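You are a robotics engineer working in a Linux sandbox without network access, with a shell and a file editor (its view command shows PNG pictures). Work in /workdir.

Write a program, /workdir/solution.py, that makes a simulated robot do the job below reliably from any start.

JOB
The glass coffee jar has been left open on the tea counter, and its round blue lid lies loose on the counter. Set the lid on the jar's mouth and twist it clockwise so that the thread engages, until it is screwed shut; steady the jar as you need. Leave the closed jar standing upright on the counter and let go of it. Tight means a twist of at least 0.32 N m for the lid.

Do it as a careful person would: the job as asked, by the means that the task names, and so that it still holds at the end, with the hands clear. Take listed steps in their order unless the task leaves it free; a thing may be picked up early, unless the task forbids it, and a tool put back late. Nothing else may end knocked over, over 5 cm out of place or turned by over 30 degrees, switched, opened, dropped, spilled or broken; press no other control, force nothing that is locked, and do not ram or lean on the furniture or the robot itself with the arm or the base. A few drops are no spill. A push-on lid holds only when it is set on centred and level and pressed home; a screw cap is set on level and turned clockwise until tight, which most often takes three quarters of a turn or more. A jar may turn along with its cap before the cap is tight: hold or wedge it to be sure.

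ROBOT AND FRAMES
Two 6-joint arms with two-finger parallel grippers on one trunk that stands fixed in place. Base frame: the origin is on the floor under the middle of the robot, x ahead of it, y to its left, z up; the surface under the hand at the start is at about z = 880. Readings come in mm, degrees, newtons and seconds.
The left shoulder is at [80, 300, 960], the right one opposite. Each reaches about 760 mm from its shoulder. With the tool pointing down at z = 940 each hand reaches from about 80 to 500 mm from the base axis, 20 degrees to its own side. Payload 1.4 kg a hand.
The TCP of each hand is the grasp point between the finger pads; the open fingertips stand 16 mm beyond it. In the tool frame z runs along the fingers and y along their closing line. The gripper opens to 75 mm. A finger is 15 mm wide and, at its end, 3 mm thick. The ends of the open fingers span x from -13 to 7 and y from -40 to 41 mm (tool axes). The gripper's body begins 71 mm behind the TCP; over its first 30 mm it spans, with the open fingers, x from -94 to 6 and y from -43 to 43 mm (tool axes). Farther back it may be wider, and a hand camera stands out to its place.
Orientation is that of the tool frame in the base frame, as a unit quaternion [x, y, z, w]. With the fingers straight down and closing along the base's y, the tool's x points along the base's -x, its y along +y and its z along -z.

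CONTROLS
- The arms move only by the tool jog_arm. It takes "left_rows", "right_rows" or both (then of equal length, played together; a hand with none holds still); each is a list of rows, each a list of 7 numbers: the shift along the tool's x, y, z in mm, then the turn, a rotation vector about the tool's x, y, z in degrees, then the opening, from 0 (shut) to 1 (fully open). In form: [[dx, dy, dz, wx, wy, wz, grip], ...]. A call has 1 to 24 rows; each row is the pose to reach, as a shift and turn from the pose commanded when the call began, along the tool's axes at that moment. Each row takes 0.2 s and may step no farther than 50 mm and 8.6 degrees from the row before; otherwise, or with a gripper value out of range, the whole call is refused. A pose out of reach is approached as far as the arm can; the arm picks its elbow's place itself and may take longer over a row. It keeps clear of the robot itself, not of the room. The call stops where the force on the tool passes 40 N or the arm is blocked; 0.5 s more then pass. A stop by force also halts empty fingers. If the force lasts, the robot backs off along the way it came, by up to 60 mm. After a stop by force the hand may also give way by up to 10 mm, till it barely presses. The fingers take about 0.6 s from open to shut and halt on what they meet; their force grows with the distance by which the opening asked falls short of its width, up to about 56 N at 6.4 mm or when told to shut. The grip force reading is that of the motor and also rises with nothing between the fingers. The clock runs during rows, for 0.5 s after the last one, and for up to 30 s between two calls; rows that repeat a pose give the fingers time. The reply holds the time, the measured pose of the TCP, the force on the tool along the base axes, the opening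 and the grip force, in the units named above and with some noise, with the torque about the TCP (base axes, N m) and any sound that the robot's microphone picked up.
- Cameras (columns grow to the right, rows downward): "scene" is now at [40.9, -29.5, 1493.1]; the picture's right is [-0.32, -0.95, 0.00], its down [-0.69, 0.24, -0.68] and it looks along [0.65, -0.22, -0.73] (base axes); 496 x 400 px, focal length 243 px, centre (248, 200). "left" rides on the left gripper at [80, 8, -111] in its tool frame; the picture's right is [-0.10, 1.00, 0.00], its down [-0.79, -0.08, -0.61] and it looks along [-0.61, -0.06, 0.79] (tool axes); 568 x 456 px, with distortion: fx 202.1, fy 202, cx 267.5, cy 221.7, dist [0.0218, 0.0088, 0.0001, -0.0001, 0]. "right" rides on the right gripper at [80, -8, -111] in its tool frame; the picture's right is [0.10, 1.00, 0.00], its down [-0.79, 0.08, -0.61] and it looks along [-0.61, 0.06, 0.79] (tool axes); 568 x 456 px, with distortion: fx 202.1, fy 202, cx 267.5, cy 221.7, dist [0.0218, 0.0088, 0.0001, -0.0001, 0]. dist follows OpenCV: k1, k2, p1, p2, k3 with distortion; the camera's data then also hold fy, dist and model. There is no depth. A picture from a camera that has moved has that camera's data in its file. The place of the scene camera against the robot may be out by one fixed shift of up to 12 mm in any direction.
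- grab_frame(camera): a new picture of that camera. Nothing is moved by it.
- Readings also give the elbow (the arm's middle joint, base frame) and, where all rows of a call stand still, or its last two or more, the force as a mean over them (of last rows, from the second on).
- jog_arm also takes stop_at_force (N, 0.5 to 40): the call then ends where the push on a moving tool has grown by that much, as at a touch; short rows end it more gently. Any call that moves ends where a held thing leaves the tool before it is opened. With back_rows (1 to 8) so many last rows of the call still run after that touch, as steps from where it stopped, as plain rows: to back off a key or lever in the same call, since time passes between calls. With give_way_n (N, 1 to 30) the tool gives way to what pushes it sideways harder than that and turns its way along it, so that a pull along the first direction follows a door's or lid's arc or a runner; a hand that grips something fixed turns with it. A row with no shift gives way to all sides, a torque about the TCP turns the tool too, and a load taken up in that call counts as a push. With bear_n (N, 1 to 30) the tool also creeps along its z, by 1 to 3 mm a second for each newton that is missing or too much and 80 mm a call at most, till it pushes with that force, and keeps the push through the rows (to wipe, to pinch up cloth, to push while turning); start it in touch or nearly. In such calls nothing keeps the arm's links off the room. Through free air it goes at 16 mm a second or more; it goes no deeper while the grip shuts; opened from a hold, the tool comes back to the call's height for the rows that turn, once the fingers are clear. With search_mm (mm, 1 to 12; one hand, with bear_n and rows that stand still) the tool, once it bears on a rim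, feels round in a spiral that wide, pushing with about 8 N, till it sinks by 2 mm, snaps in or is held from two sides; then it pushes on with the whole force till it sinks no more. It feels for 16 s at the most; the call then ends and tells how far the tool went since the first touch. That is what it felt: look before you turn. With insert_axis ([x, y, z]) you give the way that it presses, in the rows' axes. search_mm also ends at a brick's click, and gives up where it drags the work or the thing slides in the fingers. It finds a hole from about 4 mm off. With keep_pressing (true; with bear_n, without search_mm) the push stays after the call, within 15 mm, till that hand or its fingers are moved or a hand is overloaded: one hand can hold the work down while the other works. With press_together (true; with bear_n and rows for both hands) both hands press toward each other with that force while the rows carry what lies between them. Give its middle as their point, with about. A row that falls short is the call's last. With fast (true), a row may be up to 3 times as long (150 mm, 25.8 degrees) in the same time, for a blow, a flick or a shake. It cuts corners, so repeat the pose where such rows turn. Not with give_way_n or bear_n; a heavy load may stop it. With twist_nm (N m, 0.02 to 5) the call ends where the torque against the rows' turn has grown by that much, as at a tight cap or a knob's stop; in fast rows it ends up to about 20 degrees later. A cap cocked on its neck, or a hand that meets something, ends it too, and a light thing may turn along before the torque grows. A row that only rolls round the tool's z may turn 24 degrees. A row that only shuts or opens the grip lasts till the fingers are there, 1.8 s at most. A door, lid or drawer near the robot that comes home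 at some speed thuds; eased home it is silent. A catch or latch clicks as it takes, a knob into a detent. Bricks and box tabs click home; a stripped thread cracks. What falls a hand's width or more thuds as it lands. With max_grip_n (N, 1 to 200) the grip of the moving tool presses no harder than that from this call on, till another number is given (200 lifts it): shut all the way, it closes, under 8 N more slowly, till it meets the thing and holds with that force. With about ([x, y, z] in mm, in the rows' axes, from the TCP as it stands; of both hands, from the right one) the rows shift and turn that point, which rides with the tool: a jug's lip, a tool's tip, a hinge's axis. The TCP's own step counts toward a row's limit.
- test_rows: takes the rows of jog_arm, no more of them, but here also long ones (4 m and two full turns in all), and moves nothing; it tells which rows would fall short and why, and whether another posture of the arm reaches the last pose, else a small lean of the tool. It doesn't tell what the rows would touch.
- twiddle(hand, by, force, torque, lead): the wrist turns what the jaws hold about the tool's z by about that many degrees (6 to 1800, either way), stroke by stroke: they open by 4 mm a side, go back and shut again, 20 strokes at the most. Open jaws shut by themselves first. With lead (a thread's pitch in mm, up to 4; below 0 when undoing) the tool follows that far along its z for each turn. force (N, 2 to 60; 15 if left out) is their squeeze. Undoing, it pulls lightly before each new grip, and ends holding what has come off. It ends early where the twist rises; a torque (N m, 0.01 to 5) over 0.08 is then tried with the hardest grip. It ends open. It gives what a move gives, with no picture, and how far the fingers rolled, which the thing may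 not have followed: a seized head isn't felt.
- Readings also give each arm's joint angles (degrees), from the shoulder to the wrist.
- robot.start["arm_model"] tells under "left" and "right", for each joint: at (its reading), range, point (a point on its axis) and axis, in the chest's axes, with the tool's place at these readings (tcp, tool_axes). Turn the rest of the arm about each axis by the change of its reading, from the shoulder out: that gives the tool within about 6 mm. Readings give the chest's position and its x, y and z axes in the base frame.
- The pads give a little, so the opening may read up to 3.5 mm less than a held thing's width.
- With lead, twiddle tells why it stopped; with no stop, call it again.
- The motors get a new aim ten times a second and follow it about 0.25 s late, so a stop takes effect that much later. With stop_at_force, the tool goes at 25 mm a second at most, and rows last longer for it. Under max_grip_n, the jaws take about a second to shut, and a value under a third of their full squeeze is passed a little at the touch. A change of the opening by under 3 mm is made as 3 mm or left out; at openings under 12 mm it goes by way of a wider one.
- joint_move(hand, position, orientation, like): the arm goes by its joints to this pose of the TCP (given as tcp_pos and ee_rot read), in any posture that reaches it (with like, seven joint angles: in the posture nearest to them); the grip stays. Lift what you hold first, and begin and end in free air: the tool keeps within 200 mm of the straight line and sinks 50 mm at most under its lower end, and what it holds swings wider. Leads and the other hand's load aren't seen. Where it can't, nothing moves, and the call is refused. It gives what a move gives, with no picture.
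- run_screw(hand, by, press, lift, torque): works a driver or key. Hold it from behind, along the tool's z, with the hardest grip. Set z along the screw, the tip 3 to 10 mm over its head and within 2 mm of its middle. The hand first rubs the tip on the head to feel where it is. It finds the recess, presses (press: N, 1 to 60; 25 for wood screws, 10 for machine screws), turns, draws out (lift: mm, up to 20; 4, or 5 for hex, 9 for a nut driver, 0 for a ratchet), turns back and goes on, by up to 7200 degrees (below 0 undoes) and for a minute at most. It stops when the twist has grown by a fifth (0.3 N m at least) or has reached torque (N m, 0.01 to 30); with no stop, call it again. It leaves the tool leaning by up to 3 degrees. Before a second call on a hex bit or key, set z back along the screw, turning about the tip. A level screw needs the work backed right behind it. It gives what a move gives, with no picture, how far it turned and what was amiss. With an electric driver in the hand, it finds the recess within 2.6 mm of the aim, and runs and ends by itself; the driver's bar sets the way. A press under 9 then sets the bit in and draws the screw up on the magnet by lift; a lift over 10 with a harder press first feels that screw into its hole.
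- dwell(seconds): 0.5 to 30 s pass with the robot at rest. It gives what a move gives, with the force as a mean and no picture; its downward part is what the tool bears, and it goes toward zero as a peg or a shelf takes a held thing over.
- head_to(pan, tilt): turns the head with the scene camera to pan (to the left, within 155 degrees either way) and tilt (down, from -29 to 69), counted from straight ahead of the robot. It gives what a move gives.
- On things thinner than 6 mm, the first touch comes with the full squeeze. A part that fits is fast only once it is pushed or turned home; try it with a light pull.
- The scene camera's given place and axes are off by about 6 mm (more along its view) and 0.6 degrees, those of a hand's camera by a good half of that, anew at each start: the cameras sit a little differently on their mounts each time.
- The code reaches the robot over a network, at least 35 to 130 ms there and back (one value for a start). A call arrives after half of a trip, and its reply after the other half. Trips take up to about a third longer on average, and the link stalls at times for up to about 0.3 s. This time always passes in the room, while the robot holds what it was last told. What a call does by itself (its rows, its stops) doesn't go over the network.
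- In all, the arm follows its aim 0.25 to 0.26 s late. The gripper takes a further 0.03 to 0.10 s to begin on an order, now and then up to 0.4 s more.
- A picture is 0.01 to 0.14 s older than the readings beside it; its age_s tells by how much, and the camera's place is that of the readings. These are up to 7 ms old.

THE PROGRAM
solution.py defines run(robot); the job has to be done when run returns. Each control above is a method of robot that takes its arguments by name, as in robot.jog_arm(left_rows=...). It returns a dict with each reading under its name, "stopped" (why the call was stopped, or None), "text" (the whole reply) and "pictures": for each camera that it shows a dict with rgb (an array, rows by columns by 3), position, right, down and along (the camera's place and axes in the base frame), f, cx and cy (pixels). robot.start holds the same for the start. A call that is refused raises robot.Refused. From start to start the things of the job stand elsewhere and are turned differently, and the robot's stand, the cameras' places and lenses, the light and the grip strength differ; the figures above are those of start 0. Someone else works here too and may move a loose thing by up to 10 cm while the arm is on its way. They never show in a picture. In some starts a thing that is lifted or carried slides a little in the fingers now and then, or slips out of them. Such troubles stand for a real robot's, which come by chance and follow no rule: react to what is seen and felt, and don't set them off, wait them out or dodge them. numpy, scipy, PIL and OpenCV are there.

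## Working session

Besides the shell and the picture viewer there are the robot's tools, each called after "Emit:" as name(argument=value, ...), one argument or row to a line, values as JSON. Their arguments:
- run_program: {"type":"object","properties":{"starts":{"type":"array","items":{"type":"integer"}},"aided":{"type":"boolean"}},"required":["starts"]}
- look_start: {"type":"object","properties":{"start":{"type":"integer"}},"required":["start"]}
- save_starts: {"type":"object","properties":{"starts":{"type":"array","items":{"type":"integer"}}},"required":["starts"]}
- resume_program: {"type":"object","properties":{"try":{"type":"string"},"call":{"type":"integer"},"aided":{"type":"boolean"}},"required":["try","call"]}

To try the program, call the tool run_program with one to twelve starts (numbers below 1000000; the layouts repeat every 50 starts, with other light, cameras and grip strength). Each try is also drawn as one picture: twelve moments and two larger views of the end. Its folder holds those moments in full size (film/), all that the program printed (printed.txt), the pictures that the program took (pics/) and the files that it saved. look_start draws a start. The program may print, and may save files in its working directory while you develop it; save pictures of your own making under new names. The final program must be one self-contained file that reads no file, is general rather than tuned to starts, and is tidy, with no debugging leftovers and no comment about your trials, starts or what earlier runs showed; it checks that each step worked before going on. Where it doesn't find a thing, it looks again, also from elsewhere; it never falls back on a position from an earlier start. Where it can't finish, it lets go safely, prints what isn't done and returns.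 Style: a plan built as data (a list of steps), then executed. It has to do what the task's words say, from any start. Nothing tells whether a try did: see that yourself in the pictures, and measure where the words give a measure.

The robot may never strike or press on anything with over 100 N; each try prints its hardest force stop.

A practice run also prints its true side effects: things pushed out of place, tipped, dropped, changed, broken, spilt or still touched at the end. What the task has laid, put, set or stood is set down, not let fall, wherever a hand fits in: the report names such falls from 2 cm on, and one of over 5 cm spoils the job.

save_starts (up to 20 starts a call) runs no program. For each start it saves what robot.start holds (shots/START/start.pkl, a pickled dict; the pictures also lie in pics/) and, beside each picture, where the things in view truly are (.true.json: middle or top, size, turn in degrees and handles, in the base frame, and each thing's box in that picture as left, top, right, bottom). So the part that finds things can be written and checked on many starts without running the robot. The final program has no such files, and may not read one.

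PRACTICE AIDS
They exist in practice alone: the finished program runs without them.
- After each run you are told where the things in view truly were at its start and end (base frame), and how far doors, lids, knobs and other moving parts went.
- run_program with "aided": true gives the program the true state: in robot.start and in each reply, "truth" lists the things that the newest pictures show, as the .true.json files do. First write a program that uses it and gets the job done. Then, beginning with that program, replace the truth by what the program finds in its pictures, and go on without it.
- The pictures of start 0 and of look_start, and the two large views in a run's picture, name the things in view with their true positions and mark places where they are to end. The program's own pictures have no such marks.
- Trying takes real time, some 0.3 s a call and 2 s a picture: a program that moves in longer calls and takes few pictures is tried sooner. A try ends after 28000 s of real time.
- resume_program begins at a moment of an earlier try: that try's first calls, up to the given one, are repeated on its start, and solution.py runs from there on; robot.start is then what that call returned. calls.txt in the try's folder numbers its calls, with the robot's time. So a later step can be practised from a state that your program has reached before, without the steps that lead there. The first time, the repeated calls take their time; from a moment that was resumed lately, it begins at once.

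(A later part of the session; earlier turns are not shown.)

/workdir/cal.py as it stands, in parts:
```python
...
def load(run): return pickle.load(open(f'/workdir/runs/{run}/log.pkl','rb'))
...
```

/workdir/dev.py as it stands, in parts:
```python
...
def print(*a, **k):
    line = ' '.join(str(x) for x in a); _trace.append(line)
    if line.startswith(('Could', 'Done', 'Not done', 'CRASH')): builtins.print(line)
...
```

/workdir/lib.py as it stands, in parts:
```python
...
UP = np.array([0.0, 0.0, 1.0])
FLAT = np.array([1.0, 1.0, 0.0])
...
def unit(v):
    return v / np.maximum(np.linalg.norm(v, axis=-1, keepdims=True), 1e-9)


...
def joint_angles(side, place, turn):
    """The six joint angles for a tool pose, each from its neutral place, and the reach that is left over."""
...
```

Emit:
run_program(
  starts=[3012,5563,8114,12465,31016,57767,77718,150069,333320,420071,612322,899973],
  aided=true,
)

```text
start 3012: the program ran to its end; ended at 411 s after 296 calls; force stops 0; side effects: none; picture: runs/035_start3012/film.png
truly, at the start (base frame, mm): coffee jar middle [563.0, 37.0, 961.0], turned -65.0 degrees; lid middle [581.0, 135.0, 893.0], turned 3.0 degrees; microwave door middle [491.0, -615.0, 1021.0], turned to 0.0 degrees (shut 0.0, open 100.0); tea counter drawer 1 middle [687.0, -39.0, 710.0], slid to 0.0 (shut 0.0, open 391.0); kettle switch middle [688.0, 624.0, 918.0], turned to 0.0 degrees (shut 0.0, open 14.0)
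truly, at the end (base frame, mm): coffee jar middle [555.0, 58.0, 961.0], turned -64.0 degrees; lid middle [550.0, 246.0, 893.0], turned 14.0 degrees; microwave door middle [491.0, -615.0, 1021.0], turned to 0.0 degrees (shut 0.0, open 100.0)
truly, parts that move: microwave door turns from 0 (shut) to 100 (open) degrees: 0 at the start, 0 to 0 on the way, 0 at the end; tea counter drawer 1 slides from 0 (shut) to 391 (open) mm: 0 at the start, 0 to 0 on the way, 0 at the end; kettle switch turns from 0 (shut) to 14 (open) degrees: 0 at the start, 0 to 0 on the way, 0 at the end; tea counter drawer 2 slides from 0 (shut) to 391 (open) mm: -0 at the start, -0 to -0 on the way, -0 at the end
Could not hold the jar by its waist: the right hand does not get to where it was sent.
Could not hold the jar by its waist: the right hand does not get to where it was sent.
Could not hold the jar by its waist: the right hand does not get to where it was sent.
Could not hold the jar by its waist: the right hand does not get to where it was sent.
Could not hold the jar by its waist: the right hand does not get to where it was sent.
Could not hold the jar by its waist: the right hand does not get to where it was sent.
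Could not hold the jar by its waist: the right hand does not get to where it was sent.
Could not hold the jar by its waist: the right hand does not get to where it was sent.
Could not hold the jar by its waist: the right hand does not get to where it was sent.
Could not hold the jar by its waist: the right hand does not get to where it was sent.
Not done: could not hold the jar by its waist; the lid is loose.

start 5563: the program ran to its end; ended at 193 s after 128 calls; force stops 0; side effects: none; picture: runs/035_start5563/film.png
truly, at the start (base frame, mm): coffee jar middle [541.0, -28.0, 961.0], turned 104.0 degrees; lid middle [550.0, 109.0, 893.0], turned 3.0 degrees; microwave door middle [459.0, -641.0, 1021.0], turned to 0.0 degrees (shut 0.0, open 100.0); tea counter drawer 1 middle [655.0, -65.0, 710.0], slid to 0.0 (shut 0.0, open 391.0); kettle switch middle [657.0, 599.0, 918.0], turned to 0.0 degrees (shut 0.0, open 14.0)
truly, at the end (base frame, mm): coffee jar middle [503.0, 10.0, 961.0], turned 109.0 degrees; microwave door middle [459.0, -641.0, 1021.0], turned to 0.0 degrees (shut 0.0, open 100.0); lid middle [503.0, 10.0, 1034.0], turned 88.0 degrees; kettle switch middle [657.0, 599.0, 918.0], turned to 0.0 degrees (shut 0.0, open 14.0); microwave turntable middle [625.0, -640.0, 928.0], turned to 0.0 degrees (shut 0.0, open 90.0)
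truly, parts that move: microwave door turns from 0 (shut) to 100 (open) degrees: 0 at the start, 0 to 0 on the way, 0 at the end; tea counter drawer 1 slides from 0 (shut) to 391 (open) mm: 0 at the start, 0 to 0 on the way, 0 at the end; kettle switch turns from 0 (shut) to 14 (open) degrees: 0 at the start, 0 to 0 on the way, 0 at the end; microwave turntable turns from 0 (shut) to 90 (open) degrees: 0 at the start, 0 to 0 on the way, 0 at the end; tea counter drawer 2 slides from 0 (shut) to 391 (open) mm: -0 at the start, -0 to -0 on the way, -0 at the end
Done: the lid is screwed tight and the jar stands on the counter.

start 8114: the program ran to its end; ended at 198 s after 135 calls; force stops 0; side effects: none; picture: runs/035_start8114/film.png
truly, at the start (base frame, mm): coffee jar middle [606.0, -12.0, 961.0], turned -167.0 degrees; lid middle [633.0, 144.0, 893.0], turned 2.0 degrees; microwave door middle [534.0, -605.0, 1021.0], turned to 0.0 degrees (shut 0.0, open 100.0); microwave turntable middle [699.0, -607.0, 928.0], turned to 0.0 degrees (shut 0.0, open 90.0)
truly, at the end (base frame, mm): coffee jar middle [587.0, 135.0, 961.0], turned -156.0 degrees; lid middle [587.0, 135.0, 1034.0], turned 92.0 degrees; microwave door middle [534.0, -605.0, 1021.0], turned to 0.0 degrees (shut 0.0, open 100.0)
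truly, parts that move: microwave door turns from 0 (shut) to 100 (open) degrees: 0 at the start, 0 to 0 on the way, 0 at the end; microwave turntable turns from 0 (shut) to 90 (open) degrees: 0 at the start, 0 to 0 on the way, 0 at the end; tea counter drawer 1 slides from 0 (shut) to 391 (open) mm: 0 at the start, 0 to 0 on the way, 0 at the end; tea counter drawer 2 slides from 0 (shut) to 391 (open) mm: -0 at the start, -0 to -0 on the way, -0 at the end; kettle switch turns from 0 (shut) to 14 (open) degrees: 0 at the start, 0 to 0 on the way, 0 at the end
Done: the lid is screwed tight and the jar stands on the counter.

start 12465: the program ran to its end; ended at 238 s after 162 calls; force stops 0; side effects: none; picture: runs/035_start12465/film.png
truly, at the start (base frame, mm): coffee jar middle [544.0, -80.0, 961.0], turned 62.0 degrees; lid middle [558.0, 103.0, 893.0], turned 1.0 degrees; microwave door middle [437.0, -643.0, 1021.0], turned to 0.0 degrees (shut 0.0, open 100.0); tea counter drawer 1 middle [656.0, -76.0, 710.0], slid to 0.0 (shut 0.0, open 391.0); kettle switch middle [684.0, 587.0, 918.0], turned to 0.0 degrees (shut 0.0, open 14.0); mug middle [845.0, 283.0, 927.0], turned -86.0 degrees
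truly, at the end (base frame, mm): coffee jar middle [514.0, 18.0, 961.0], turned 76.0 degrees; microwave door middle [437.0, -643.0, 1021.0], turned to 0.0 degrees (shut 0.0, open 100.0); lid middle [514.0, 18.0, 1034.0], turned 87.0 degrees; microwave turntable middle [603.0, -649.0, 928.0], turned to 0.0 degrees (shut 0.0, open 90.0)
truly, parts that move: microwave door turns from 0 (shut) to 100 (open) degrees: 0 at the start, 0 to 0 on the way, 0 at the end; tea counter drawer 1 slides from 0 (shut) to 391 (open) mm: 0 at the start, 0 to 0 on the way, 0 at the end; kettle switch turns from 0 (shut) to 14 (open) degrees: 0 at the start, 0 to 0 on the way, 0 at the end; microwave turntable turns from 0 (shut) to 90 (open) degrees: 0 at the start, 0 to 0 on the way, 0 at the end; tea counter drawer 2 slides from 0 (shut) to 391 (open) mm: -0 at the start, -0 to -0 on the way, -0 at the end
Could not stand the jar between the hands: stopped in row 5 (right hand): the held thing left the tool; the commanded pose is now the measured one.
Could not take the hands out of the view: stopped in row 1 (right hand): the held thing left the tool; the commanded pose is now the measured one.
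Done: the lid is screwed tight and the jar stands on the counter.

start 31016: the program ran to its end; ended at 201 s after 136 calls; force stops 0; side effects: none; picture: runs/035_start31016/film.png
truly, at the start (base frame, mm): coffee jar middle [504.0, -66.0, 961.0], turned -161.0 degrees; lid middle [576.0, 55.0, 893.0], turned 0.0 degrees; tea counter drawer 1 middle [673.0, -125.0, 710.0], slid to 0.0 (shut 0.0, open 391.0); kettle switch middle [706.0, 538.0, 918.0], turned to 0.0 degrees (shut 0.0, open 14.0); microwave door middle [449.0, -690.0, 1021.0], turned to 0.0 degrees (shut 0.0, open 100.0)
truly, at the end (base frame, mm): coffee jar middle [541.0, 65.0, 961.0], turned -155.0 degrees; lid middle [541.0, 65.0, 1034.0], turned 96.0 degrees; microwave door middle [449.0, -690.0, 1021.0], turned to 0.0 degrees (shut 0.0, open 100.0)
truly, parts that move: tea counter drawer 1 slides from 0 (shut) to 391 (open) mm: 0 at the start, 0 to 0 on the way, 0 at the end; kettle switch turns from 0 (shut) to 14 (open) degrees: 0 at the start, 0 to 0 on the way, 0 at the end; microwave door turns from 0 (shut) to 100 (open) degrees: 0 at the start, 0 to 0 on the way, 0 at the end; tea counter drawer 2 slides from 0 (shut) to 391 (open) mm: -0 at the start, -0 to -0 on the way, -0 at the end
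Done: the lid is screwed tight and the jar stands on the counter.

start 57767: the program ran to its end; ended at 244 s after 156 calls; force stops 0; side effects: none; picture: runs/035_start57767/film.png
truly, at the start (base frame, mm): coffee jar middle [574.0, -222.0, 961.0], turned -68.0 degrees; lid middle [618.0, 84.0, 893.0], turned 4.0 degrees; microwave door middle [538.0, -667.0, 1021.0], turned to 0.0 degrees (shut 0.0, open 100.0); kettle switch middle [717.0, 575.0, 918.0], turned to 0.0 degrees (shut 0.0, open 14.0); tea counter drawer 1 middle [726.0, -89.0, 710.0], slid to 0.0 (shut 0.0, open 391.0)
truly, at the end (base frame, mm): coffee jar middle [607.0, -227.0, 961.0], turned -69.0 degrees; lid middle [607.0, -227.0, 1034.0], turned 71.0 degrees; microwave door middle [538.0, -667.0, 1021.0], turned to 0.0 degrees (shut 0.0, open 100.0)
truly, parts that move: microwave door turns from 0 (shut) to 100 (open) degrees: 0 at the start, 0 to 0 on the way, 0 at the end; kettle switch turns from 0 (shut) to 14 (open) degrees: 0 at the start, 0 to 0 on the way, 0 at the end; tea counter drawer 1 slides from 0 (shut) to 391 (open) mm: 0 at the start, 0 to 0 on the way, 0 at the end; tea counter drawer 2 slides from 0 (shut) to 391 (open) mm: -0 at the start, -0 to -0 on the way, -0 at the end; kettle lid turns from 0 (shut) to 82 (open) degrees: -0 at the start, -0 to -0 on the way, -0 at the end
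Done: the lid is screwed tight and the jar stands on the counter.

start 77718: the program ran to its end; ended at 221 s after 146 calls; force stops 0; side effects: none; picture: runs/035_start77718/film.png
truly, at the start (base frame, mm): coffee jar middle [538.0, -126.0, 961.0], turned 134.0 degrees; lid middle [582.0, 51.0, 893.0], turned 1.0 degrees; tea counter drawer 1 middle [679.0, -129.0, 710.0], slid to 0.0 (shut 0.0, open 391.0); kettle switch middle [711.0, 534.0, 918.0], turned to 0.0 degrees (shut 0.0, open 14.0); microwave door middle [456.0, -694.0, 1021.0], turned to 0.0 degrees (shut 0.0, open 100.0)
truly, at the end (base frame, mm): coffee jar middle [544.0, -124.0, 961.0], turned 135.0 degrees; lid middle [544.0, -124.0, 1033.0], turned 71.0 degrees; microwave door middle [456.0, -694.0, 1021.0], turned to 0.0 degrees (shut 0.0, open 100.0)
truly, parts that move: tea counter drawer 1 slides from 0 (shut) to 391 (open) mm: 0 at the start, 0 to 0 on the way, 0 at the end; kettle switch turns from 0 (shut) to 14 (open) degrees: 0 at the start, 0 to 0 on the way, 0 at the end; microwave door turns from 0 (shut) to 100 (open) degrees: 0 at the start, 0 to 0 on the way, 0 at the end; tea counter drawer 2 slides from 0 (shut) to 391 (open) mm: -0 at the start, -0 to -0 on the way, -0 at the end
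Done: the lid is screwed tight and the jar stands on the counter.

start 150069: the program ran to its end; ended at 253 s after 169 calls; force stops 0; side effects: none; picture: runs/035_start150069/film.png
truly, at the start (base frame, mm): coffee jar middle [573.0, -142.0, 961.0], turned 150.0 degrees; lid middle [597.0, 126.0, 893.0], turned 5.0 degrees; microwave door middle [527.0, -626.0, 1021.0], turned to 0.0 degrees (shut 0.0, open 100.0); kettle switch middle [691.0, 618.0, 918.0], turned to 0.0 degrees (shut 0.0, open 14.0); tea counter drawer 1 middle [707.0, -45.0, 710.0], slid to 0.0 (shut 0.0, open 391.0)
truly, at the end (base frame, mm): coffee jar middle [581.0, -114.0, 961.0], turned 148.0 degrees; lid middle [581.0, -114.0, 1034.0], turned 71.0 degrees; microwave door middle [527.0, -626.0, 1021.0], turned to 0.0 degrees (shut 0.0, open 100.0)
truly, parts that move: microwave door turns from 0 (shut) to 100 (open) degrees: 0 at the start, 0 to 0 on the way, 0 at the end; kettle switch turns from 0 (shut) to 14 (open) degrees: 0 at the start, 0 to 0 on the way, 0 at the end; tea counter drawer 1 slides from 0 (shut) to 391 (open) mm: 0 at the start, 0 to 0 on the way, 0 at the end; tea counter drawer 2 slides from 0 (shut) to 391 (open) mm: -0 at the start, -0 to -0 on the way, -0 at the end
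Could not put the jar back where it stood: stopped in row 9 (right hand): the held thing left the tool; the commanded pose is now the measured one.
Could not put the jar back where it stood: stopped in row 22 (right hand): the held thing left the tool; the commanded pose is now the measured one.
Done: the lid is screwed tight and the jar stands on the counter.

start 333320: the program ran to its end; ended at 205 s after 135 calls; force stops 0; side effects: none; picture: runs/035_start333320/film.png
truly, at the start (base frame, mm): coffee jar middle [576.0, 17.0, 961.0], turned -33.0 degrees; lid middle [597.0, 151.0, 893.0], turned 7.0 degrees; microwave door middle [553.0, -603.0, 1021.0], turned to 0.0 degrees (shut 0.0, open 100.0); microwave turntable middle [718.0, -592.0, 928.0], turned to 0.0 degrees (shut 0.0, open 90.0); kettle switch middle [674.0, 646.0, 918.0], turned to 0.0 degrees (shut 0.0, open 14.0)
truly, at the end (base frame, mm): coffee jar middle [557.0, 107.0, 961.0], turned -24.0 degrees; lid middle [557.0, 107.0, 1034.0], turned 91.0 degrees; microwave door middle [553.0, -603.0, 1021.0], turned to 0.0 degrees (shut 0.0, open 100.0)
truly, parts that move: microwave door turns from 0 (shut) to 100 (open) degrees: 0 at the start, 0 to 0 on the way, 0 at the end; microwave turntable turns from 0 (shut) to 90 (open) degrees: 0 at the start, 0 to 0 on the way, 0 at the end; kettle switch turns from 0 (shut) to 14 (open) degrees: 0 at the start, 0 to 0 on the way, 0 at the end; tea counter drawer 1 slides from 0 (shut) to 391 (open) mm: 0 at the start, 0 to 0 on the way, 0 at the end; tea counter drawer 2 slides from 0 (shut) to 391 (open) mm: -0 at the start, -0 to -0 on the way, -0 at the end
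Done: the lid is screwed tight and the jar stands on the counter.

start 420071: the program ran to its end; ended at 199 s after 134 calls; force stops 0; side effects: none; picture: runs/035_start420071/film.png
truly, at the start (base frame, mm): coffee jar middle [573.0, -95.0, 961.0], turned -157.0 degrees; lid middle [648.0, 9.0, 893.0], turned -6.0 degrees; tea counter drawer 1 middle [723.0, -180.0, 710.0], slid to 0.0 (shut 0.0, open 391.0); microwave door middle [434.0, -715.0, 1021.0], turned to 0.0 degrees (shut 0.0, open 100.0)
truly, at the end (base frame, mm): coffee jar middle [613.0, 45.0, 961.0], turned -147.0 degrees; lid middle [613.0, 45.0, 1034.0], turned 89.0 degrees; microwave door middle [434.0, -715.0, 1021.0], turned to 0.0 degrees (shut 0.0, open 100.0)
truly, parts that move: tea counter drawer 1 slides from 0 (shut) to 391 (open) mm: 0 at the start, 0 to 0 on the way, 0 at the end; microwave door turns from 0 (shut) to 100 (open) degrees: 0 at the start, 0 to 0 on the way, 0 at the end; tea counter drawer 2 slides from 0 (shut) to 391 (open) mm: -0 at the start, -0 to -0 on the way, -0 at the end; kettle switch turns from 0 (shut) to 14 (open) degrees: 0 at the start, 0 to 0 on the way, 0 at the end; kettle lid turns from 0 (shut) to 82 (open) degrees: -0 at the start, -0 to -0 on the way, -0 at the end
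Done: the lid is screwed tight and the jar stands on the counter.

start 612322: the program ran to its end; ended at 191 s after 136 calls; force stops 0; side effects: none; picture: runs/035_start612322/film.png
truly, at the start (base frame, mm): coffee jar middle [499.0, -17.0, 961.0], turned 43.0 degrees; lid middle [571.0, 95.0, 893.0], turned -2.0 degrees; microwave door middle [408.0, -642.0, 1021.0], turned to 0.0 degrees (shut 0.0, open 100.0); tea counter drawer 1 middle [659.0, -89.0, 710.0], slid to 0.0 (shut 0.0, open 391.0); kettle switch middle [725.0, 572.0, 918.0], turned to 0.0 degrees (shut 0.0, open 14.0)
truly, at the end (base frame, mm): coffee jar middle [523.0, 49.0, 961.0], turned 48.0 degrees; microwave door middle [408.0, -642.0, 1021.0], turned to 0.0 degrees (shut 0.0, open 100.0); lid middle [523.0, 49.0, 1034.0], turned 86.0 degrees; microwave turntable middle [573.0, -658.0, 928.0], turned to 0.0 degrees (shut 0.0, open 90.0)
truly, parts that move: microwave door turns from 0 (shut) to 100 (open) degrees: 0 at the start, 0 to 0 on the way, 0 at the end; tea counter drawer 1 slides from 0 (shut) to 391 (open) mm: 0 at the start, 0 to 0 on the way, 0 at the end; kettle switch turns from 0 (shut) to 14 (open) degrees: 0 at the start, 0 to 0 on the way, 0 at the end; microwave turntable turns from 0 (shut) to 90 (open) degrees: 0 at the start, 0 to 0 on the way, 0 at the end; tea counter drawer 2 slides from 0 (shut) to 391 (open) mm: -0 at the start, -0 to -0 on the way, -0 at the end
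Done: the lid is screwed tight and the jar stands on the counter.

start 899973: the program ran to its end; ended at 223 s after 154 calls; force stops 0; side effects: none; picture: runs/035_start899973/film.png
truly, at the start (base frame, mm): coffee jar middle [563.0, -51.0, 961.0], turned -59.0 degrees; lid middle [611.0, 150.0, 893.0], turned 3.0 degrees; microwave door middle [511.0, -599.0, 1021.0], turned to 0.0 degrees (shut 0.0, open 100.0)
truly, at the end (base frame, mm): coffee jar middle [582.0, -28.0, 961.0], turned -60.0 degrees; microwave door middle [511.0, -599.0, 1021.0], turned to 0.0 degrees (shut 0.0, open 100.0); lid middle [582.0, -28.0, 1034.0], turned 77.0 degrees
truly, parts that move: microwave door turns from 0 (shut) to 100 (open) degrees: 0 at the start, 0 to 0 on the way, 0 at the end; tea counter drawer 1 slides from 0 (shut) to 391 (open) mm: 0 at the start, 0 to 0 on the way, 0 at the end; tea counter drawer 2 slides from 0 (shut) to 391 (open) mm: -0 at the start, -0 to -0 on the way, -0 at the end; kettle switch turns from 0 (shut) to 14 (open) degrees: 0 at the start, 0 to 0 on the way, 0 at the end
Could not put the jar back where it stood: stopped in row 18 (right hand): the held thing left the tool; the commanded pose is now the measured one.
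Done: the lid is screwed tight and the jar stands on the counter.
```

```bash
cd /workdir; python3 summ.py 035 | grep -v "^    " | cut -c1-175; n=$(grep -n "Could not" runs/035_start3012/trace.txt | head -1 | cut -d: -f1); sed -n "$((n-28)),$((n+1))p" runs/035_start3012/trace.txt | cut -c1-150
```

```text
035_start3012 FAIL t410 waist 74.9 pushed 0 looks 0 hooks 0 q tnJ 0.54 tlL 0.98 twJ 0.45
035_start5563 OK t192 waist 73.2 pushed 1 looks 2 hooks 1 gapend 73.0 Tmax 0.49 seatz 1037 turned 264 (max 265) tilt 1 q tnJ 0.69 tlL 1.00 twJ 0.56 slL 0.98 slJ 0.43
035_start8114 OK t197 waist 74.0 pushed 1 looks 4 hooks 1 gapend 74.0 Tmax 0.56 seatz 1040 turned 266 (max 266) tilt 1 q tnJ 0.54 tlL 0.91 twJ 0.58 slL 0.78 slJ 0.43
035_start12465 OK t236 waist 73.0 pushed 1 looks 3 hooks 1 gapend 73.0 Tmax 0.51 seatz 1037 turned 267 (max 267) tilt 1 q tnJ 0.53 tlL 1.00 twJ 0.53 slL 0.70 slJ 0.42
035_start31016 OK t199 waist 73.7 pushed 2 looks 5 hooks 1 gapend 73.7 Tmax 0.53 seatz 1037 turned 265 (max 265) tilt 0 q tnJ 0.61 tlL 0.98 twJ 0.60 slL 0.94 slJ 0.43
035_start57767 OK t242 waist 74.2 pushed 4 looks 6 hooks 1 gapend 74.1 Tmax 0.49 seatz 1038 turned 264 (max 264) tilt 0 q tnJ 0.48 tlL 1.00 twJ 0.51 slL 0.98 slJ 0.43 tnJ 0.48
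035_start77718 OK t220 waist 73.6 pushed 0 looks 3 hooks 1 gapend 73.4 Tmax 0.87 seatz 1037 turned 270 (max 270) tilt 1 q tnJ 0.58 tlL 1.00 twJ 0.52 slL 0.94 slJ 0.39 tnJ 0.50
035_start150069 OK t251 waist 73.7 pushed 1 looks 2 hooks 1 gapend 73.5 Tmax 0.53 seatz 1037 turned 264 (max 264) tilt 0 q tnJ 0.56 tlL 1.00 twJ 0.47 slL 1.00 slJ 0.48 tnJ 0.6
035_start333320 OK t203 waist 74.1 pushed 0 looks 4 hooks 1 gapend 74.0 Tmax 0.48 seatz 1041 turned 269 (max 270) tilt 1 q tnJ 0.57 tlL 0.98 twJ 0.49 slL 0.96 slJ 0.33
035_start420071 OK t197 waist 74.2 pushed 2 looks 2 hooks 1 gapend 73.4 Tmax 0.57 seatz 1037 turned 265 (max 265) tilt 1 q tnJ 0.49 tlL 1.00 twJ 0.54 slL 0.58 slJ 0.40
035_start612322 OK t190 waist 73.3 pushed 1 looks 4 hooks 1 gapend 73.3 Tmax 0.52 seatz 1039 turned 264 (max 264) tilt 1 q tnJ 0.69 tlL 0.82 twJ 0.61 slL 0.88 slJ 0.42
035_start899973 OK t221 waist 73.0 pushed 1 looks 3 hooks 1 gapend 73.0 Tmax 0.56 seatz 1038 turned 268 (max 268) tilt 0 q tnJ 0.52 tlL 0.93 twJ 0.55 slL 0.86 slJ 0.31 tnJ 0.5
   fit 6 left 50 [586.7 132.5 878.2] q 1.00 off [2.2 1.  2.3] jar [565, -20, 962] y-70 t1 lid [581, 135, 893] y3 t0
   mv 30 l 2 F p0.0 [578.4 137.2 898.6] h-17 err [-0.9  1.9 -1.5] 0.3 Mz 0.05 0.0 g 74.9 58.5 jar [565, -20, 962] y-70 t1 lid [581, 135, 893] y3 t0
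   mv 31 l 2 F p0.0 [584.6 132.  898.9] h-18 err [ 2.1 -1.1  2.2] 0.3 Mz 0.05 0.03 g 74.9 58.5 jar [565, -20, 962] y-70 t1 lid [581, 135, 893] y3 t0
   mv 32 l 1 F p0.0 [582.2 133.8 894.9] h-17 err [-0.7 -0.1 -1.8] 0.2 Mz 0.05 0.03 g 74.9 58.5 jar [565, -20, 962] y-70 t0 lid [581, 135, 893] y3 t0
   mv 34 l 3 F p0.0 [582.9 133.7 906.1] h-17 err [ 0.2  0.1 -1.9] 0.1 Mz -0.01 -0.01 g 64.0 58.5 jar [565, -20, 962] y-70 t0 lid [582, 134, 904] y3 t0
   mv 35 l 8 F p0.0 [551.8 246.5 907.8] h-6 err [-1.2 -0.3 -3.7] 0.7 Mz 0.07 0.04 g 64.0 58.5 jar [565, -20, 962] y-70 t0 lid [551, 245, 906] y15 t1
  done call 35 t 44.9 gaps 64.0 58.5 jar [565, -20, 962] y-70 t0 lid [551, 245, 906] y15 t1
STEP bring_jar
   mv 36 r 5 F p-4.5 [ 566.8  -21.6 1047.5] h28 err [-1.1 -1.6 -0.5] 0.3 Mz 0.01 -0.04 g 64.0 58.5 jar [565, -22, 972] y-70 t1 lid [551, 245, 906] y15
   mv 37 r 9 F p-4.5 [ 540.7   54.  1050. ] h36 err [-3.1 -0.5  2. ] 0.2 Mz 0.02 -0.01 g 64.0 58.5 jar [539, 54, 974] y-63 t1 lid [551, 245, 906] y15 
   mv 38 r 7 c p-4.5 [ 540.4   55.9 1040.2] h36 err [0.8 1.7 5.2] 0.4 Mz 0.03 0.02 g 64.0 58.5 jar [540, 54, 964] y-63 t1 lid [551, 245, 906] y15 t1
   mv 39 r 3 c p0.0 [ 540.1   54.4 1037.1] h36 err [-1.1 -1.  -3.1] 0.5 Mz 0.05 0.04 g 64.0 58.5 jar [539, 54, 962] y-63 t0 lid [551, 245, 906] y15 t1
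   mv 41 r 9 F p0.0 [ 462.9   -1.7 1051.9] h36 err [ 4.9 -0.8 15.5] 1.2 Mz 0.08 0.03 g 64.0 74.9 jar [539, 53, 961] y-63 t0 lid [551, 245, 906] y15 t1
  done call 41 t 56.1 gaps 64.0 74.9 jar [539, 53, 961] y-63 t0 lid [551, 245, 906] y15 t1
STEP take_waist
   mv 42 r 5 F p0.0 [ 436.7    0.8 1044.6] h28 err [ 0.4  0.4 14.6] 1.4 Mz 0.07 -0.01 g 64.0 74.9 jar [539, 53, 961] y-63 t0 lid [551, 245, 906] y15 t
   fit 7 right 141 [541.2  53.9 883.2] q 0.58 off [-4.5 -0.   1.9] jar [539, 53, 961] y-63 t0 lid [551, 245, 906] y15 t1
   mv 44 r 5 F p0.0 [ 471.    17.2 1012. ] h28 err [-2.3  0.5  3.8] 2.4 Mz 0.04 -0.06 g 64.0 74.9 jar [539, 53, 961] y-63 t0 lid [551, 245, 906] y15 t
   fit 8 right 141 [543.4  55.  886.1] q 0.58 off [-4.7  0.3  1.6] jar [539, 53, 961] y-63 t0 lid [551, 245, 906] y15 t1
   mv 46 r 7 F p0.0 [477.5  19.9 944.6] h28 err [-7.6 -0.1 -1.5] 3.1 Mz 0.08 -0.08 g 64.0 74.9 jar [539, 53, 961] y-63 t0 lid [551, 245, 906] y15 t1
   mv 47 r 2 F p0.0 [481.1  20.9 941.6] h28 err [-5.6 -0.9 -3.5] 2.8 Mz 0.03 -0.01 g 64.0 74.9 jar [539, 53, 961] y-63 t0 lid [551, 245, 906] y15 t1
   mv 48 r 4 F p0.0 [489.7  25.3 935.9] h28 err [-5.1 -1.  -9.8] 3.6 Mz 0.07 -0.01 g 64.0 74.9 jar [539, 53, 961] y-63 t0 lid [551, 245, 906] y15 t1
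   mv 49 r 4 F p0.0 [497.8  28.8 932.8] h28 err [ -5.6  -1.7 -13.3] 3.8 Mz 0.04 -0.02 g 64.0 74.9 jar [539, 53, 961] y-63 t0 lid [551, 245, 906] y15 t
   mv 50 r 2 F p0.0 [502.1  30.9 926. ] h28 err [-4.3 -0.5 -9.5] 3.6 Mz 0.06 -0.07 g 64.0 74.9 jar [539, 53, 961] y-63 t0 lid [551, 245, 906] y15 t1
   mv 51 r 4 F p0.0 [509.7  35.  925.5] h28 err [ -4.8  -0.8 -12.6] 3.8 Mz 0.06 -0.06 g 64.0 74.9 jar [539, 53, 961] y-63 t0 lid [551, 245, 906] y15 t
   mv 52 r 5 F p0.0 [517.6  41.2 927.3] h28 err [ -4.    0.6 -13.5] 3.6 Mz 0.08 0.02 g 64.0 74.9 jar [540, 53, 961] y-64 t0 lid [551, 245, 906] y15 t1
   mv 53 r 5 F p0.0 [524.3  43.9 924.5] h28 err [ -5.9  -0.5 -18.9] 4.7 Mz 0.08 -0.05 g 64.0 74.9 jar [546, 55, 961] y-64 t0 lid [551, 245, 906] y15 t
   mv 55 r 3 c p0.0 [531.3  46.3 916.5] h28 err [-2.3 -0.2 -8.4] 2.1 Mz 0.03 0.01 g 64.0 74.9 jar [555, 59, 961] y-64 t0 lid [551, 245, 906] y15 t1
Could not hold the jar by its waist: the right hand does not get to where it was sent.
STEP let_go
```

View /workdir/runs/035_start3012/film.png

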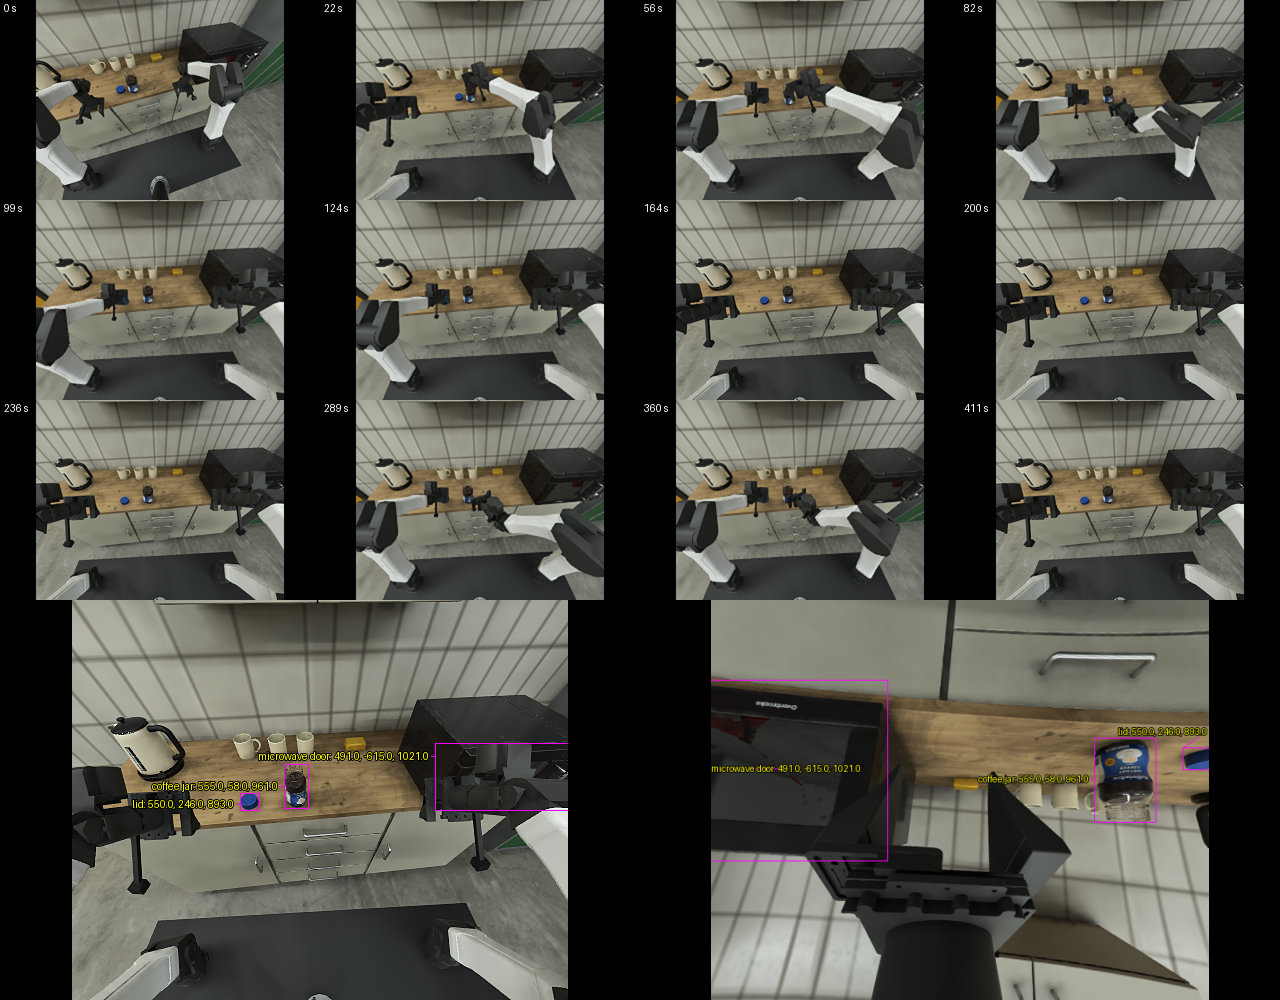

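```bash
cd /workdir && cat > t41.py <<'E'
from cal import *
import sys
np.set_printoptions(precision=1,suppress=True,linewidth=220)
M=pickle.load(open(f'runs/{sys.argv[1]}/moves.pkl','rb')); a,b=map(int,sys.argv[2:4])
for m in M:
    if m['side']=='right' and a<=m['call']<=b:
        rd=m['rd']; q,sp=joint_angles('right',np.array(rd['right_tcp_pos']),Rot.from_quat(rd['right_ee_rot'])); c,spc=joint_angles('right',m['aim'],Rot.from_quat(m['aim_turn']))
        print(m['call'],m['step'][:9],'q',q,'sp %.0f %.0f'%(sp,spc),'c-q',c-q,'lag',m['lags'].mean(0)[1:4],'F',rd['right_force'])
E
python3 t41.py 035_start3012 1 85; python3 - <<'E'
import pickle,glob
s=pickle.load(open(glob.glob('/workdir/shots/0/start.pkl')[0],'rb'))
am=s['arm_model']['right']
print([ (j['at'],j['range']) for j in (am['joints'] if isinstance(am,dict) and 'joints' in am else am)] if True else am)
E
```

```text
1 let_go q [ 0.4 11.7 90.6 64.5 -0.3 -0.2] sp 153 154 c-q [ 0.1 -0.4  0.2  0.5  0.   0.3] lag [0. 0. 0.] F [4.0, -0.3, 1.0]
2 let_go q [ -9.3 -29.4 102.8  48.    6.6  -6.6] sp 194 195 c-q [-0.1 -0.1  0.2 -0.5  0.1 -0.2] lag [ 0.1 -0.1  0.1] F [2.1, 2.1, 3.3]
9 take_neck q [32.7  7.  92.9  9.6  0.2 -2.5] sp 161 158 c-q [ 0.4  0.6 -0.8 -0.4  0.1 -0.4] lag [ 0.3 -0.2 -0. ] F [-2.7, -2.9, 0.2]
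11 take_neck q [33.2 22.4 72.3 13.5  0.3 -2.3] sp 99 97 c-q [ 0.1  0.7 -0.8  0.5  0.   0.2] lag [ 0.2 -0.3 -0. ] F [-6.3, -4.3, -1.7]
13 take_neck q [33.  27.  65.4 15.9  0.3 -2.2] sp 82 80 c-q [-0.1  0.7 -0.6  0.3 -0.3  0.1] lag [ 0.3 -0.3  0. ] F [-6.3, -3.1, -3.0]
14 take_neck q [33.2 31.9 58.3 18.1 -0.2 -2.3] sp 65 64 c-q [-0.1  0.6 -0.6  0.4 -0.1 -0. ] lag [ 0.3 -0.2 -0.1] F [-6.0, -3.9, -2.5]
15 take_neck q [33.1 37.  50.  21.2 -0.2 -2. ] sp 48 47 c-q [-0.2  0.6 -0.6  0.6  0.2  0.1] lag [ 0.2 -0.2  0. ] F [-5.9, -4.3, -2.6]
16 take_neck q [32.9 37.2 49.4 21.8  0.  -1.7] sp 47 47 c-q [-0.1  0.4  0.   0.  -0.1 -0.2] lag [ 0.2 -0.2  0.1] F [-6.0, -3.0, -0.3]
17 make_room q [32.9 37.6 47.2 25.   0.2 -2.3] sp 43 39 c-q [ 0.1 -1.6 -2.6 -4.6 -0.2 -0.3] lag [ 0.2 -0.2  0.1] F [-9.6, -5.4, -6.9]
18 make_room q [33.  37.6 46.2 25.2 -0.2 -2.2] sp 41 38 c-q [ 0.1 -2.5 -2.1 -5.8 -0.   0.1] lag [ 0.  -0.5 -0.2] F [-2.8, -2.4, -8.2]
19 make_room q [28.  30.6 58.1 20.7  0.2 -2.2] sp 65 62 c-q [-0.  -2.9 -1.4 -6.  -0.  -0. ] lag [-0.1 -0.3 -0.5] F [-0.4, -0.3, -6.2]
20 make_room q [28.3 30.4 57.9 20.6  0.2 -2.1] sp 64 60 c-q [ 0.1 -3.1 -2.  -6.1 -0.3 -0.2] lag [-0.4 -0.4 -0.7] F [1.5, 0.2, -9.2]
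21 make_room q [28.3 30.2 59.8 18.8  0.1 -2.2] sp 69 67 c-q [ 0.1 -2.8 -0.8 -6.6 -0.1 -0.1] lag [-0.6 -0.3 -0.9] F [5.7, 3.3, -2.7]
22 make_room q [28.3 30.3 60.2 18.5 -0.  -2.2] sp 69 69 c-q [ 0.1 -1.1 -0.3 -1.1 -0.  -0.1] lag [-0.6 -0.3 -0.9] F [8.3, 4.2, 1.6]
36 bring_jar q [28.1 29.9 58.2 20.6 -0.1 -2.3] sp 65 60 c-q [ 0.  -2.9 -2.2 -5.1  0.1 -0.2] lag [-0.6 -0.3 -0.9] F [-6.5, -3.2, -9.3]
37 bring_jar q [35.4 34.6 50.4 23.5  0.2 -2. ] sp 49 44 c-q [ 0.3 -1.1 -2.8 -5.3 -0.1 -0.1] lag [-0.6 -0.4 -1. ] F [-2.5, -1.7, -6.0]
38 bring_jar q [35.6 34.3 53.4 20.4  0.1 -2.1] sp 55 54 c-q [ 0.1 -2.7 -0.7 -6.7 -0.  -0. ] lag [-0.1 -0.7 -1.1] F [4.2, 2.8, -2.0]
39 bring_jar q [35.5 34.4 53.7 20.6  0.1 -2.2] sp 56 55 c-q [ 0.1 -0.9 -0.5 -1.7  0.   0.1] lag [-0.1 -0.7 -1.1] F [-0.5, -0.8, -1.7]
40 bring_jar q [35.6 34.4 53.6 20.8  0.1 -2.3] sp 55 55 c-q [ 0.1 -0.9 -0.4 -1.9  0.1  0.2] lag [-0.1 -0.7 -1.1] F [-0.1, -0.5, 0.8]
41 bring_jar q [35.4 12.6 80.1 17.3  0.4 -2.5] sp 121 139 c-q [ 0.3 -2.3  6.  -7.5 -0.3  0.2] lag [-0.1 -0.7 -1.1] F [4.8, 3.1, 2.3]
42 take_wais q [ 42.1   5.6 115.7 -39.3 -14.1  -1.8] sp 241 254 c-q [ 0.3  2.7  3.4 -8.7 -0.4 -0.6] lag [-0.7 -0.2 -1.4] F [0.4, -0.7, 4.3]
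44 take_wais q [ 40.4  16.9 109.5 -43.2 -12.6  -1.6] sp 218 221 c-q [-0.1  2.7  0.9 -7.6  0.2 -0.3] lag [-0.1  0.4 -1.4] F [-4.9, -2.5, -0.5]
46 take_wais q [ 40.   28.6 111.6 -56.2 -12.2  -1.7] sp 226 224 c-q [-0.2  4.  -0.4 -6.8  0.2 -0.1] lag [ 0.4  1.  -1.4] F [-1.1, -1.2, 3.2]
47 take_wais q [ 39.9  28.7 110.  -53.  -12.3  -1.7] sp 220 217 c-q [-0.3  3.7 -0.7 -6.   0.5 -0.1] lag [ 1.   0.5 -1.4] F [-4.0, -2.7, 1.2]
48 take_wais q [ 39.6  31.2 107.7 -53.5 -12.   -1.6] sp 212 209 c-q [-0.4  3.5 -0.8 -6.3  0.7 -0.1] lag [ 1.6  0.2 -1.4] F [-3.8, -2.1, 2.1]
49 take_wais q [ 39.1  33.4 105.9 -54.5 -11.1  -1.6] sp 205 200 c-q [-0.2  3.7 -1.3 -5.9  0.2 -0.1] lag [ 2.   0.  -1.4] F [-3.7, -2.3, 2.5]
50 take_wais q [ 38.9  33.8 103.5 -49.8 -11.   -1.8] sp 197 193 c-q [-0.2  3.8 -1.  -5.3  0.2  0. ] lag [ 2.  -0.4 -1.4] F [-4.1, -3.0, 1.4]
51 take_wais q [ 38.7  35.4 101.4 -49.8 -10.8  -1.6] sp 189 185 c-q [-0.2  3.5 -1.2 -6.   0.2 -0. ] lag [ 2.  -0.3 -1.4] F [-5.2, -2.6, 3.6]
52 take_wais q [ 38.6  37.1  98.9 -50.  -10.6  -1.6] sp 181 176 c-q [-0.3  3.1 -1.2 -5.7  0.1 -0.2] lag [ 2.  -0.4 -1.4] F [-3.3, -1.9, 1.5]
53 take_wais q [ 38.4  38.4  96.8 -48.9 -10.5  -1.9] sp 173 168 c-q [-0.3  3.1 -1.6 -6.5 -0.3 -0.3] lag [ 2.  -0.5 -1.4] F [-4.7, -3.1, 2.4]
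54 take_wais q [ 38.2  40.   94.1 -48.2 -10.7  -1.6] sp 164 159 c-q [-0.3  2.9 -1.7 -6.8 -0.2  0.1] lag [ 2.  -0.7 -1.4] F [-5.1, -2.6, 1.4]
55 take_wais q [ 38.2  40.   94.  -46.1 -10.7  -1.8] sp 164 160 c-q [-0.3  2.9 -1.4 -4.1 -0.2  0.2] lag [ 2.  -0.7 -1.4] F [-3.6, -0.8, 0.0]
59 let_go q [ 38.2  40.   94.  -46.1 -10.7  -1.8] sp 164 160 c-q [-0.3  2.9 -1.4 -4.1 -0.2  0.2] lag [ 2.  -0.7 -1.4] F [-3.3, -2.1, 0.0]
60 let_go q [ 40.3  28.4 113.2 -50.5 -13.   -1.6] sp 232 233 c-q [ 0.   2.6  0.2 -6.7  0.   0.1] lag [ 2.  -0.7 -1.4] F [3.9, 1.0, -1.7]
61 let_go q [ 42.7   9.6 123.4 -38.4 -15.5  -0.8] sp 271 281 c-q [ 0.1  3.   2.3 -8.1  0.  -0.2] lag [ 2.  -0.6 -1.4] F [4.2, 4.1, -1.7]
62 let_go q [ -5.9 -20.   93.5  55.3   1.9  -7.1] sp 162 187 c-q [-2.2 -2.7  7.3 -6.6  3.6 -0.5] lag [ 2.  -0.  -1.4] F [-0.2, 2.0, -1.6]
80 take_wais q [ 40.1   9.7 113.8 -38.6 -12.2  -1.5] sp 234 240 c-q [ 0.3  2.8  1.4 -8.1  0.1 -0.7] lag [ 1.4  0.5 -1.4] F [-3.5, -2.7, 1.1]
82 take_wais q [ 39.3  22.3 104.7 -40.7 -11.8  -2.5] sp 201 203 c-q [-0.4  2.7  0.7 -7.6  0.7 -0.2] lag [ 2.   1.1 -1.4] F [-5.8, -2.7, 1.4]
83 take_wais q [ 39.1  22.2 104.8 -37.  -11.7  -2.6] sp 201 204 c-q [-0.2  2.6  0.8 -5.5  0.2 -0.1] lag [ 2.   1.1 -1.4] F [-3.9, -2.4, 0.2]Traceback (most recent call last):
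  File "<stdin>", line 4, in <module>
TypeError: string indices must be integers, not 'str'
```

```bash
cd /workdir && grep -n "TEXT\|STOP" runs/035_start3012/trace.txt | head -5; cat > t42.py <<'E'
from cal import *
import sys
np.set_printoptions(precision=1,suppress=True,linewidth=220)
M=pickle.load(open(f'runs/{sys.argv[1]}/moves.pkl','rb')); a,b=map(int,sys.argv[2:4]); t0=0
for m in M:
    rd=m['rd']
    if m['side']=='right' and a<=m['call']<=b:
        p=np.array(rd['right_tcp_pos']); t=Rot.from_quat(rd['right_ee_rot']); a_=unit(t.apply(UP)*FLAT); B=np.array([a_,np.cross(UP,a_),UP])
        print(m['call'],m['step'][:6],'dt %.1f'%(rd['time_s']-t0),'aim-read',B@(m['aim']-p),B@(Rot.from_quat(m['aim_turn'])*t.inv()).as_rotvec(degrees=True),'push',m['push'],'F',B@rd['right_force'],'M %.2f'%(B@rd['right_moment'])[1])
    t0=rd['time_s']
E
python3 t42.py 035_start3012 14 48; echo; python3 t42.py 035_start5563 14 46; sed -n 18,20p runs/035_start3012/calls.txt | cut -c1-300
```

```text
14 take_n dt 1.3 aim-read [ 1.  -1.3 -2.6] [-0.1  0.4 -0.2] push 0.0 F [-7.2 -0.  -2.5] M -0.04
15 take_n dt 1.4 aim-read [ 0.5 -2.  -3.8] [ 0.2  0.6 -0.1] push 0.0 F [-7.3 -0.4 -2.6] M -0.09
16 take_n dt 1.2 aim-read [ 0.2 -1.1 -3.9] [-0.2  0.4 -0. ] push 0.0 F [-6.7  0.7 -0.3] M -0.20
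17 make_r dt 1.6 aim-read [15.5  0.4 51.5] [-0.4 -8.8  0.1] push -4.5 F [-11.    0.7  -6.9] M -0.09
18 make_r dt 0.9 aim-read [14.9  0.6 61.3] [  0.1 -10.3  -0. ] push -4.5 F [-3.7 -0.5 -8.2] M 0.05
19 make_r dt 2.0 aim-read [14.3 -0.4 59.3] [ -0.1 -10.2  -0. ] push -4.5 F [-0.5 -0.1 -6.2] M 0.01
20 make_r dt 1.0 aim-read [14.9 -0.3 67.3] [ -0.4 -11.2  -0.1] push -4.5 F [ 1.4 -0.5 -9.2] M -0.02
21 make_r dt 1.6 aim-read [14.7  0.2 56.6] [ -0.2 -10.2   0. ] push -4.5 F [ 6.6  0.2 -2.7] M 0.16
22 make_r dt 1.1 aim-read [ 2.8  0.5 16.6] [-0.1 -2.5  0.1] push 0.0 F [ 9.3 -0.2  1.6] M 0.05
36 bring_ dt 1.7 aim-read [13.2  0.6 63.2] [ -0.1 -10.2   0.2] push -4.5 F [-7.2  0.2 -9.3] M -0.10
37 bring_ dt 2.4 aim-read [17.9  2.4 51.1] [-0.1 -9.2  0.2] push -4.5 F [-3.   0.1 -6. ] M -0.01
38 bring_ dt 1.9 aim-read [14.5  0.5 55.9] [ -0.  -10.1   0. ] push -4.5 F [ 5.  -0.2 -2. ] M 0.14
39 bring_ dt 1.4 aim-read [ 5.   1.5 17.7] [ 0.1 -3.   0.1] push 0.0 F [-0.9 -0.4 -1.7] M -0.02
40 bring_ dt 1.4 aim-read [ 5.4  1.5 18.3] [ 0.2 -3.2  0. ] push 0.0 F [-0.4 -0.3  0.8] M -0.04
41 bring_ dt 2.4 aim-read [-0.6  1.6 -2.2] [-0.  -3.8 -0.1] push 0.0 F [ 5.7 -0.3  2.3] M 0.05
42 take_w dt 1.6 aim-read [ -0.3   1.1 -12.5] [ 0.1 -2.6 -0.1] push 0.0 F [ 0.  -0.8  4.3] M 0.13
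44 take_w dt 2.0 aim-read [ 6.3  0.9 -0.5] [ 0.6 -3.9  0.1] push 0.0 F [-5.5  0.1 -0.5] M 0.11
46 take_w dt 2.4 aim-read [ 7.6 -0.1 -6.3] [ 0.6 -3.2 -0. ] push 0.0 F [-1.5 -0.6  3.2] M 0.12
47 take_w dt 0.9 aim-read [ 9.   0.1 -4.7] [ 0.6 -3.   0.1] push 0.0 F [-4.8 -0.6  1.2] M -0.00
48 take_w dt 1.4 aim-read [ 9.6  0.2 -2.2] [ 0.7 -3.5  0.3] push 0.0 F [-4.3 -0.1  2.1] M 0.07

14 take_n dt 1.4 aim-read [ 1.3 -2.  -3.5] [-0.4  0.5 -0.3] push 0.0 F [-6.5  1.7 -2.1] M -0.06
15 take_n dt 1.7 aim-read [-0.  -2.1 -2.1] [-0.   0.4 -0.4] push 0.0 F [-6.5  1.2 -1.8] M -0.05
16 take_n dt 1.2 aim-read [-0.3 -1.3 -2.2] [-0.1  0.4 -0.2] push 0.0 F [-5.   0.9 -0.3] M -0.16
17 make_r dt 1.9 aim-read [11.9  0.4 57.8] [-0.5 -9.6 -0.1] push -4.5 F [-2.5 -0.3 -8. ] M -0.15
18 make_r dt 1.0 aim-read [12.5  0.  64.4] [ -0.8 -10.8   0.2] push -4.5 F [ 1.9 -0.4 -6.8] M 0.07
19 make_r dt 1.1 aim-read [10.7 -2.8 56.1] [ -0.8 -10.1  -0.2] push -4.5 F [ 7.5  0.3 -2.6] M -0.02
20 make_r dt 1.6 aim-read [14.3 -2.6 42.8] [-0.7 -8.4 -0.2] push -4.5 F [ 1.5  0.3 -2.9] M 0.04
21 make_r dt 1.2 aim-read [ 1.  -4.3  1.7] [-0.3 -0.5 -0.3] push 0.0 F [ 5.3 -0.6  2.6] M 0.03
33 bring_ dt 1.8 aim-read [12.  -1.8 64. ] [ -0.5 -10.2  -0.1] push -4.5 F [ -5.7   1.  -10. ] M -0.15
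34 bring_ dt 2.3 aim-read [15.1  0.6 49.7] [-0.4 -9.1  0.1] push -4.5 F [-3.6 -0.5 -6.7] M -0.03
35 bring_ dt 2.1 aim-read [14.8  0.9 42.1] [-0.4 -8.1 -0.1] push -4.5 F [ 1.  -0.7 -2.6] M 0.08
36 bring_ dt 1.2 aim-read [2.1 0.5 1.6] [-0.2 -0.6 -0.1] push 0.0 F [ 4.2 -0.2  1.7] M -0.10
37 bring_ dt 1.7 aim-read [2.1 0.4 1.9] [-0.2 -0.7 -0. ] push 0.0 F [-0.6  0.2 -0.3] M 0.00
38 bring_ dt 2.4 aim-read [-2.5 -0.2 -0.4] [-0.2  0.2 -0.1] push 0.0 F [ 3.5 -0.3  0.8] M -0.03
39 take_w dt 1.7 aim-read [-0.4  0.7 -4.1] [-0.5  0.2 -0. ] push 0.0 F [ 0.3 -0.9  2.8] M 0.11
41 take_w dt 1.9 aim-read [ 4.7 -2.   1.8] [-0.5 -0.5 -0.1] push 0.0 F [-3.8  0.4  0.5] M 0.06
43 take_w dt 2.7 aim-read [ 2.9 -2.   1.5] [-0.  -0.7 -0.1] push 0.0 F [-4.5 -0.6  2.9] M 0.15
44 take_w dt 1.2 aim-read [ 1.6 -1.7 -4.9] [ 0.1  0.5 -0.1] push 0.0 F [-4.4 -0.2  2.7] M -0.07
45 take_w dt 1.1 aim-read [ 2.2 -0.5 -1.7] [0.3 0.3 0.2] push 0.0 F [-5.6 -0.4  3.5] M -0.01
46 take_w dt 1.2 aim-read [ 2.4  0.6 -3.9] [0.3 0.9 0.3] push 0.0 F [-3.  -0.2  2.5] M -0.07
18 24.8 s jog_arm
19 26.8 s jog_arm
20 27.8 s jog_arm
```

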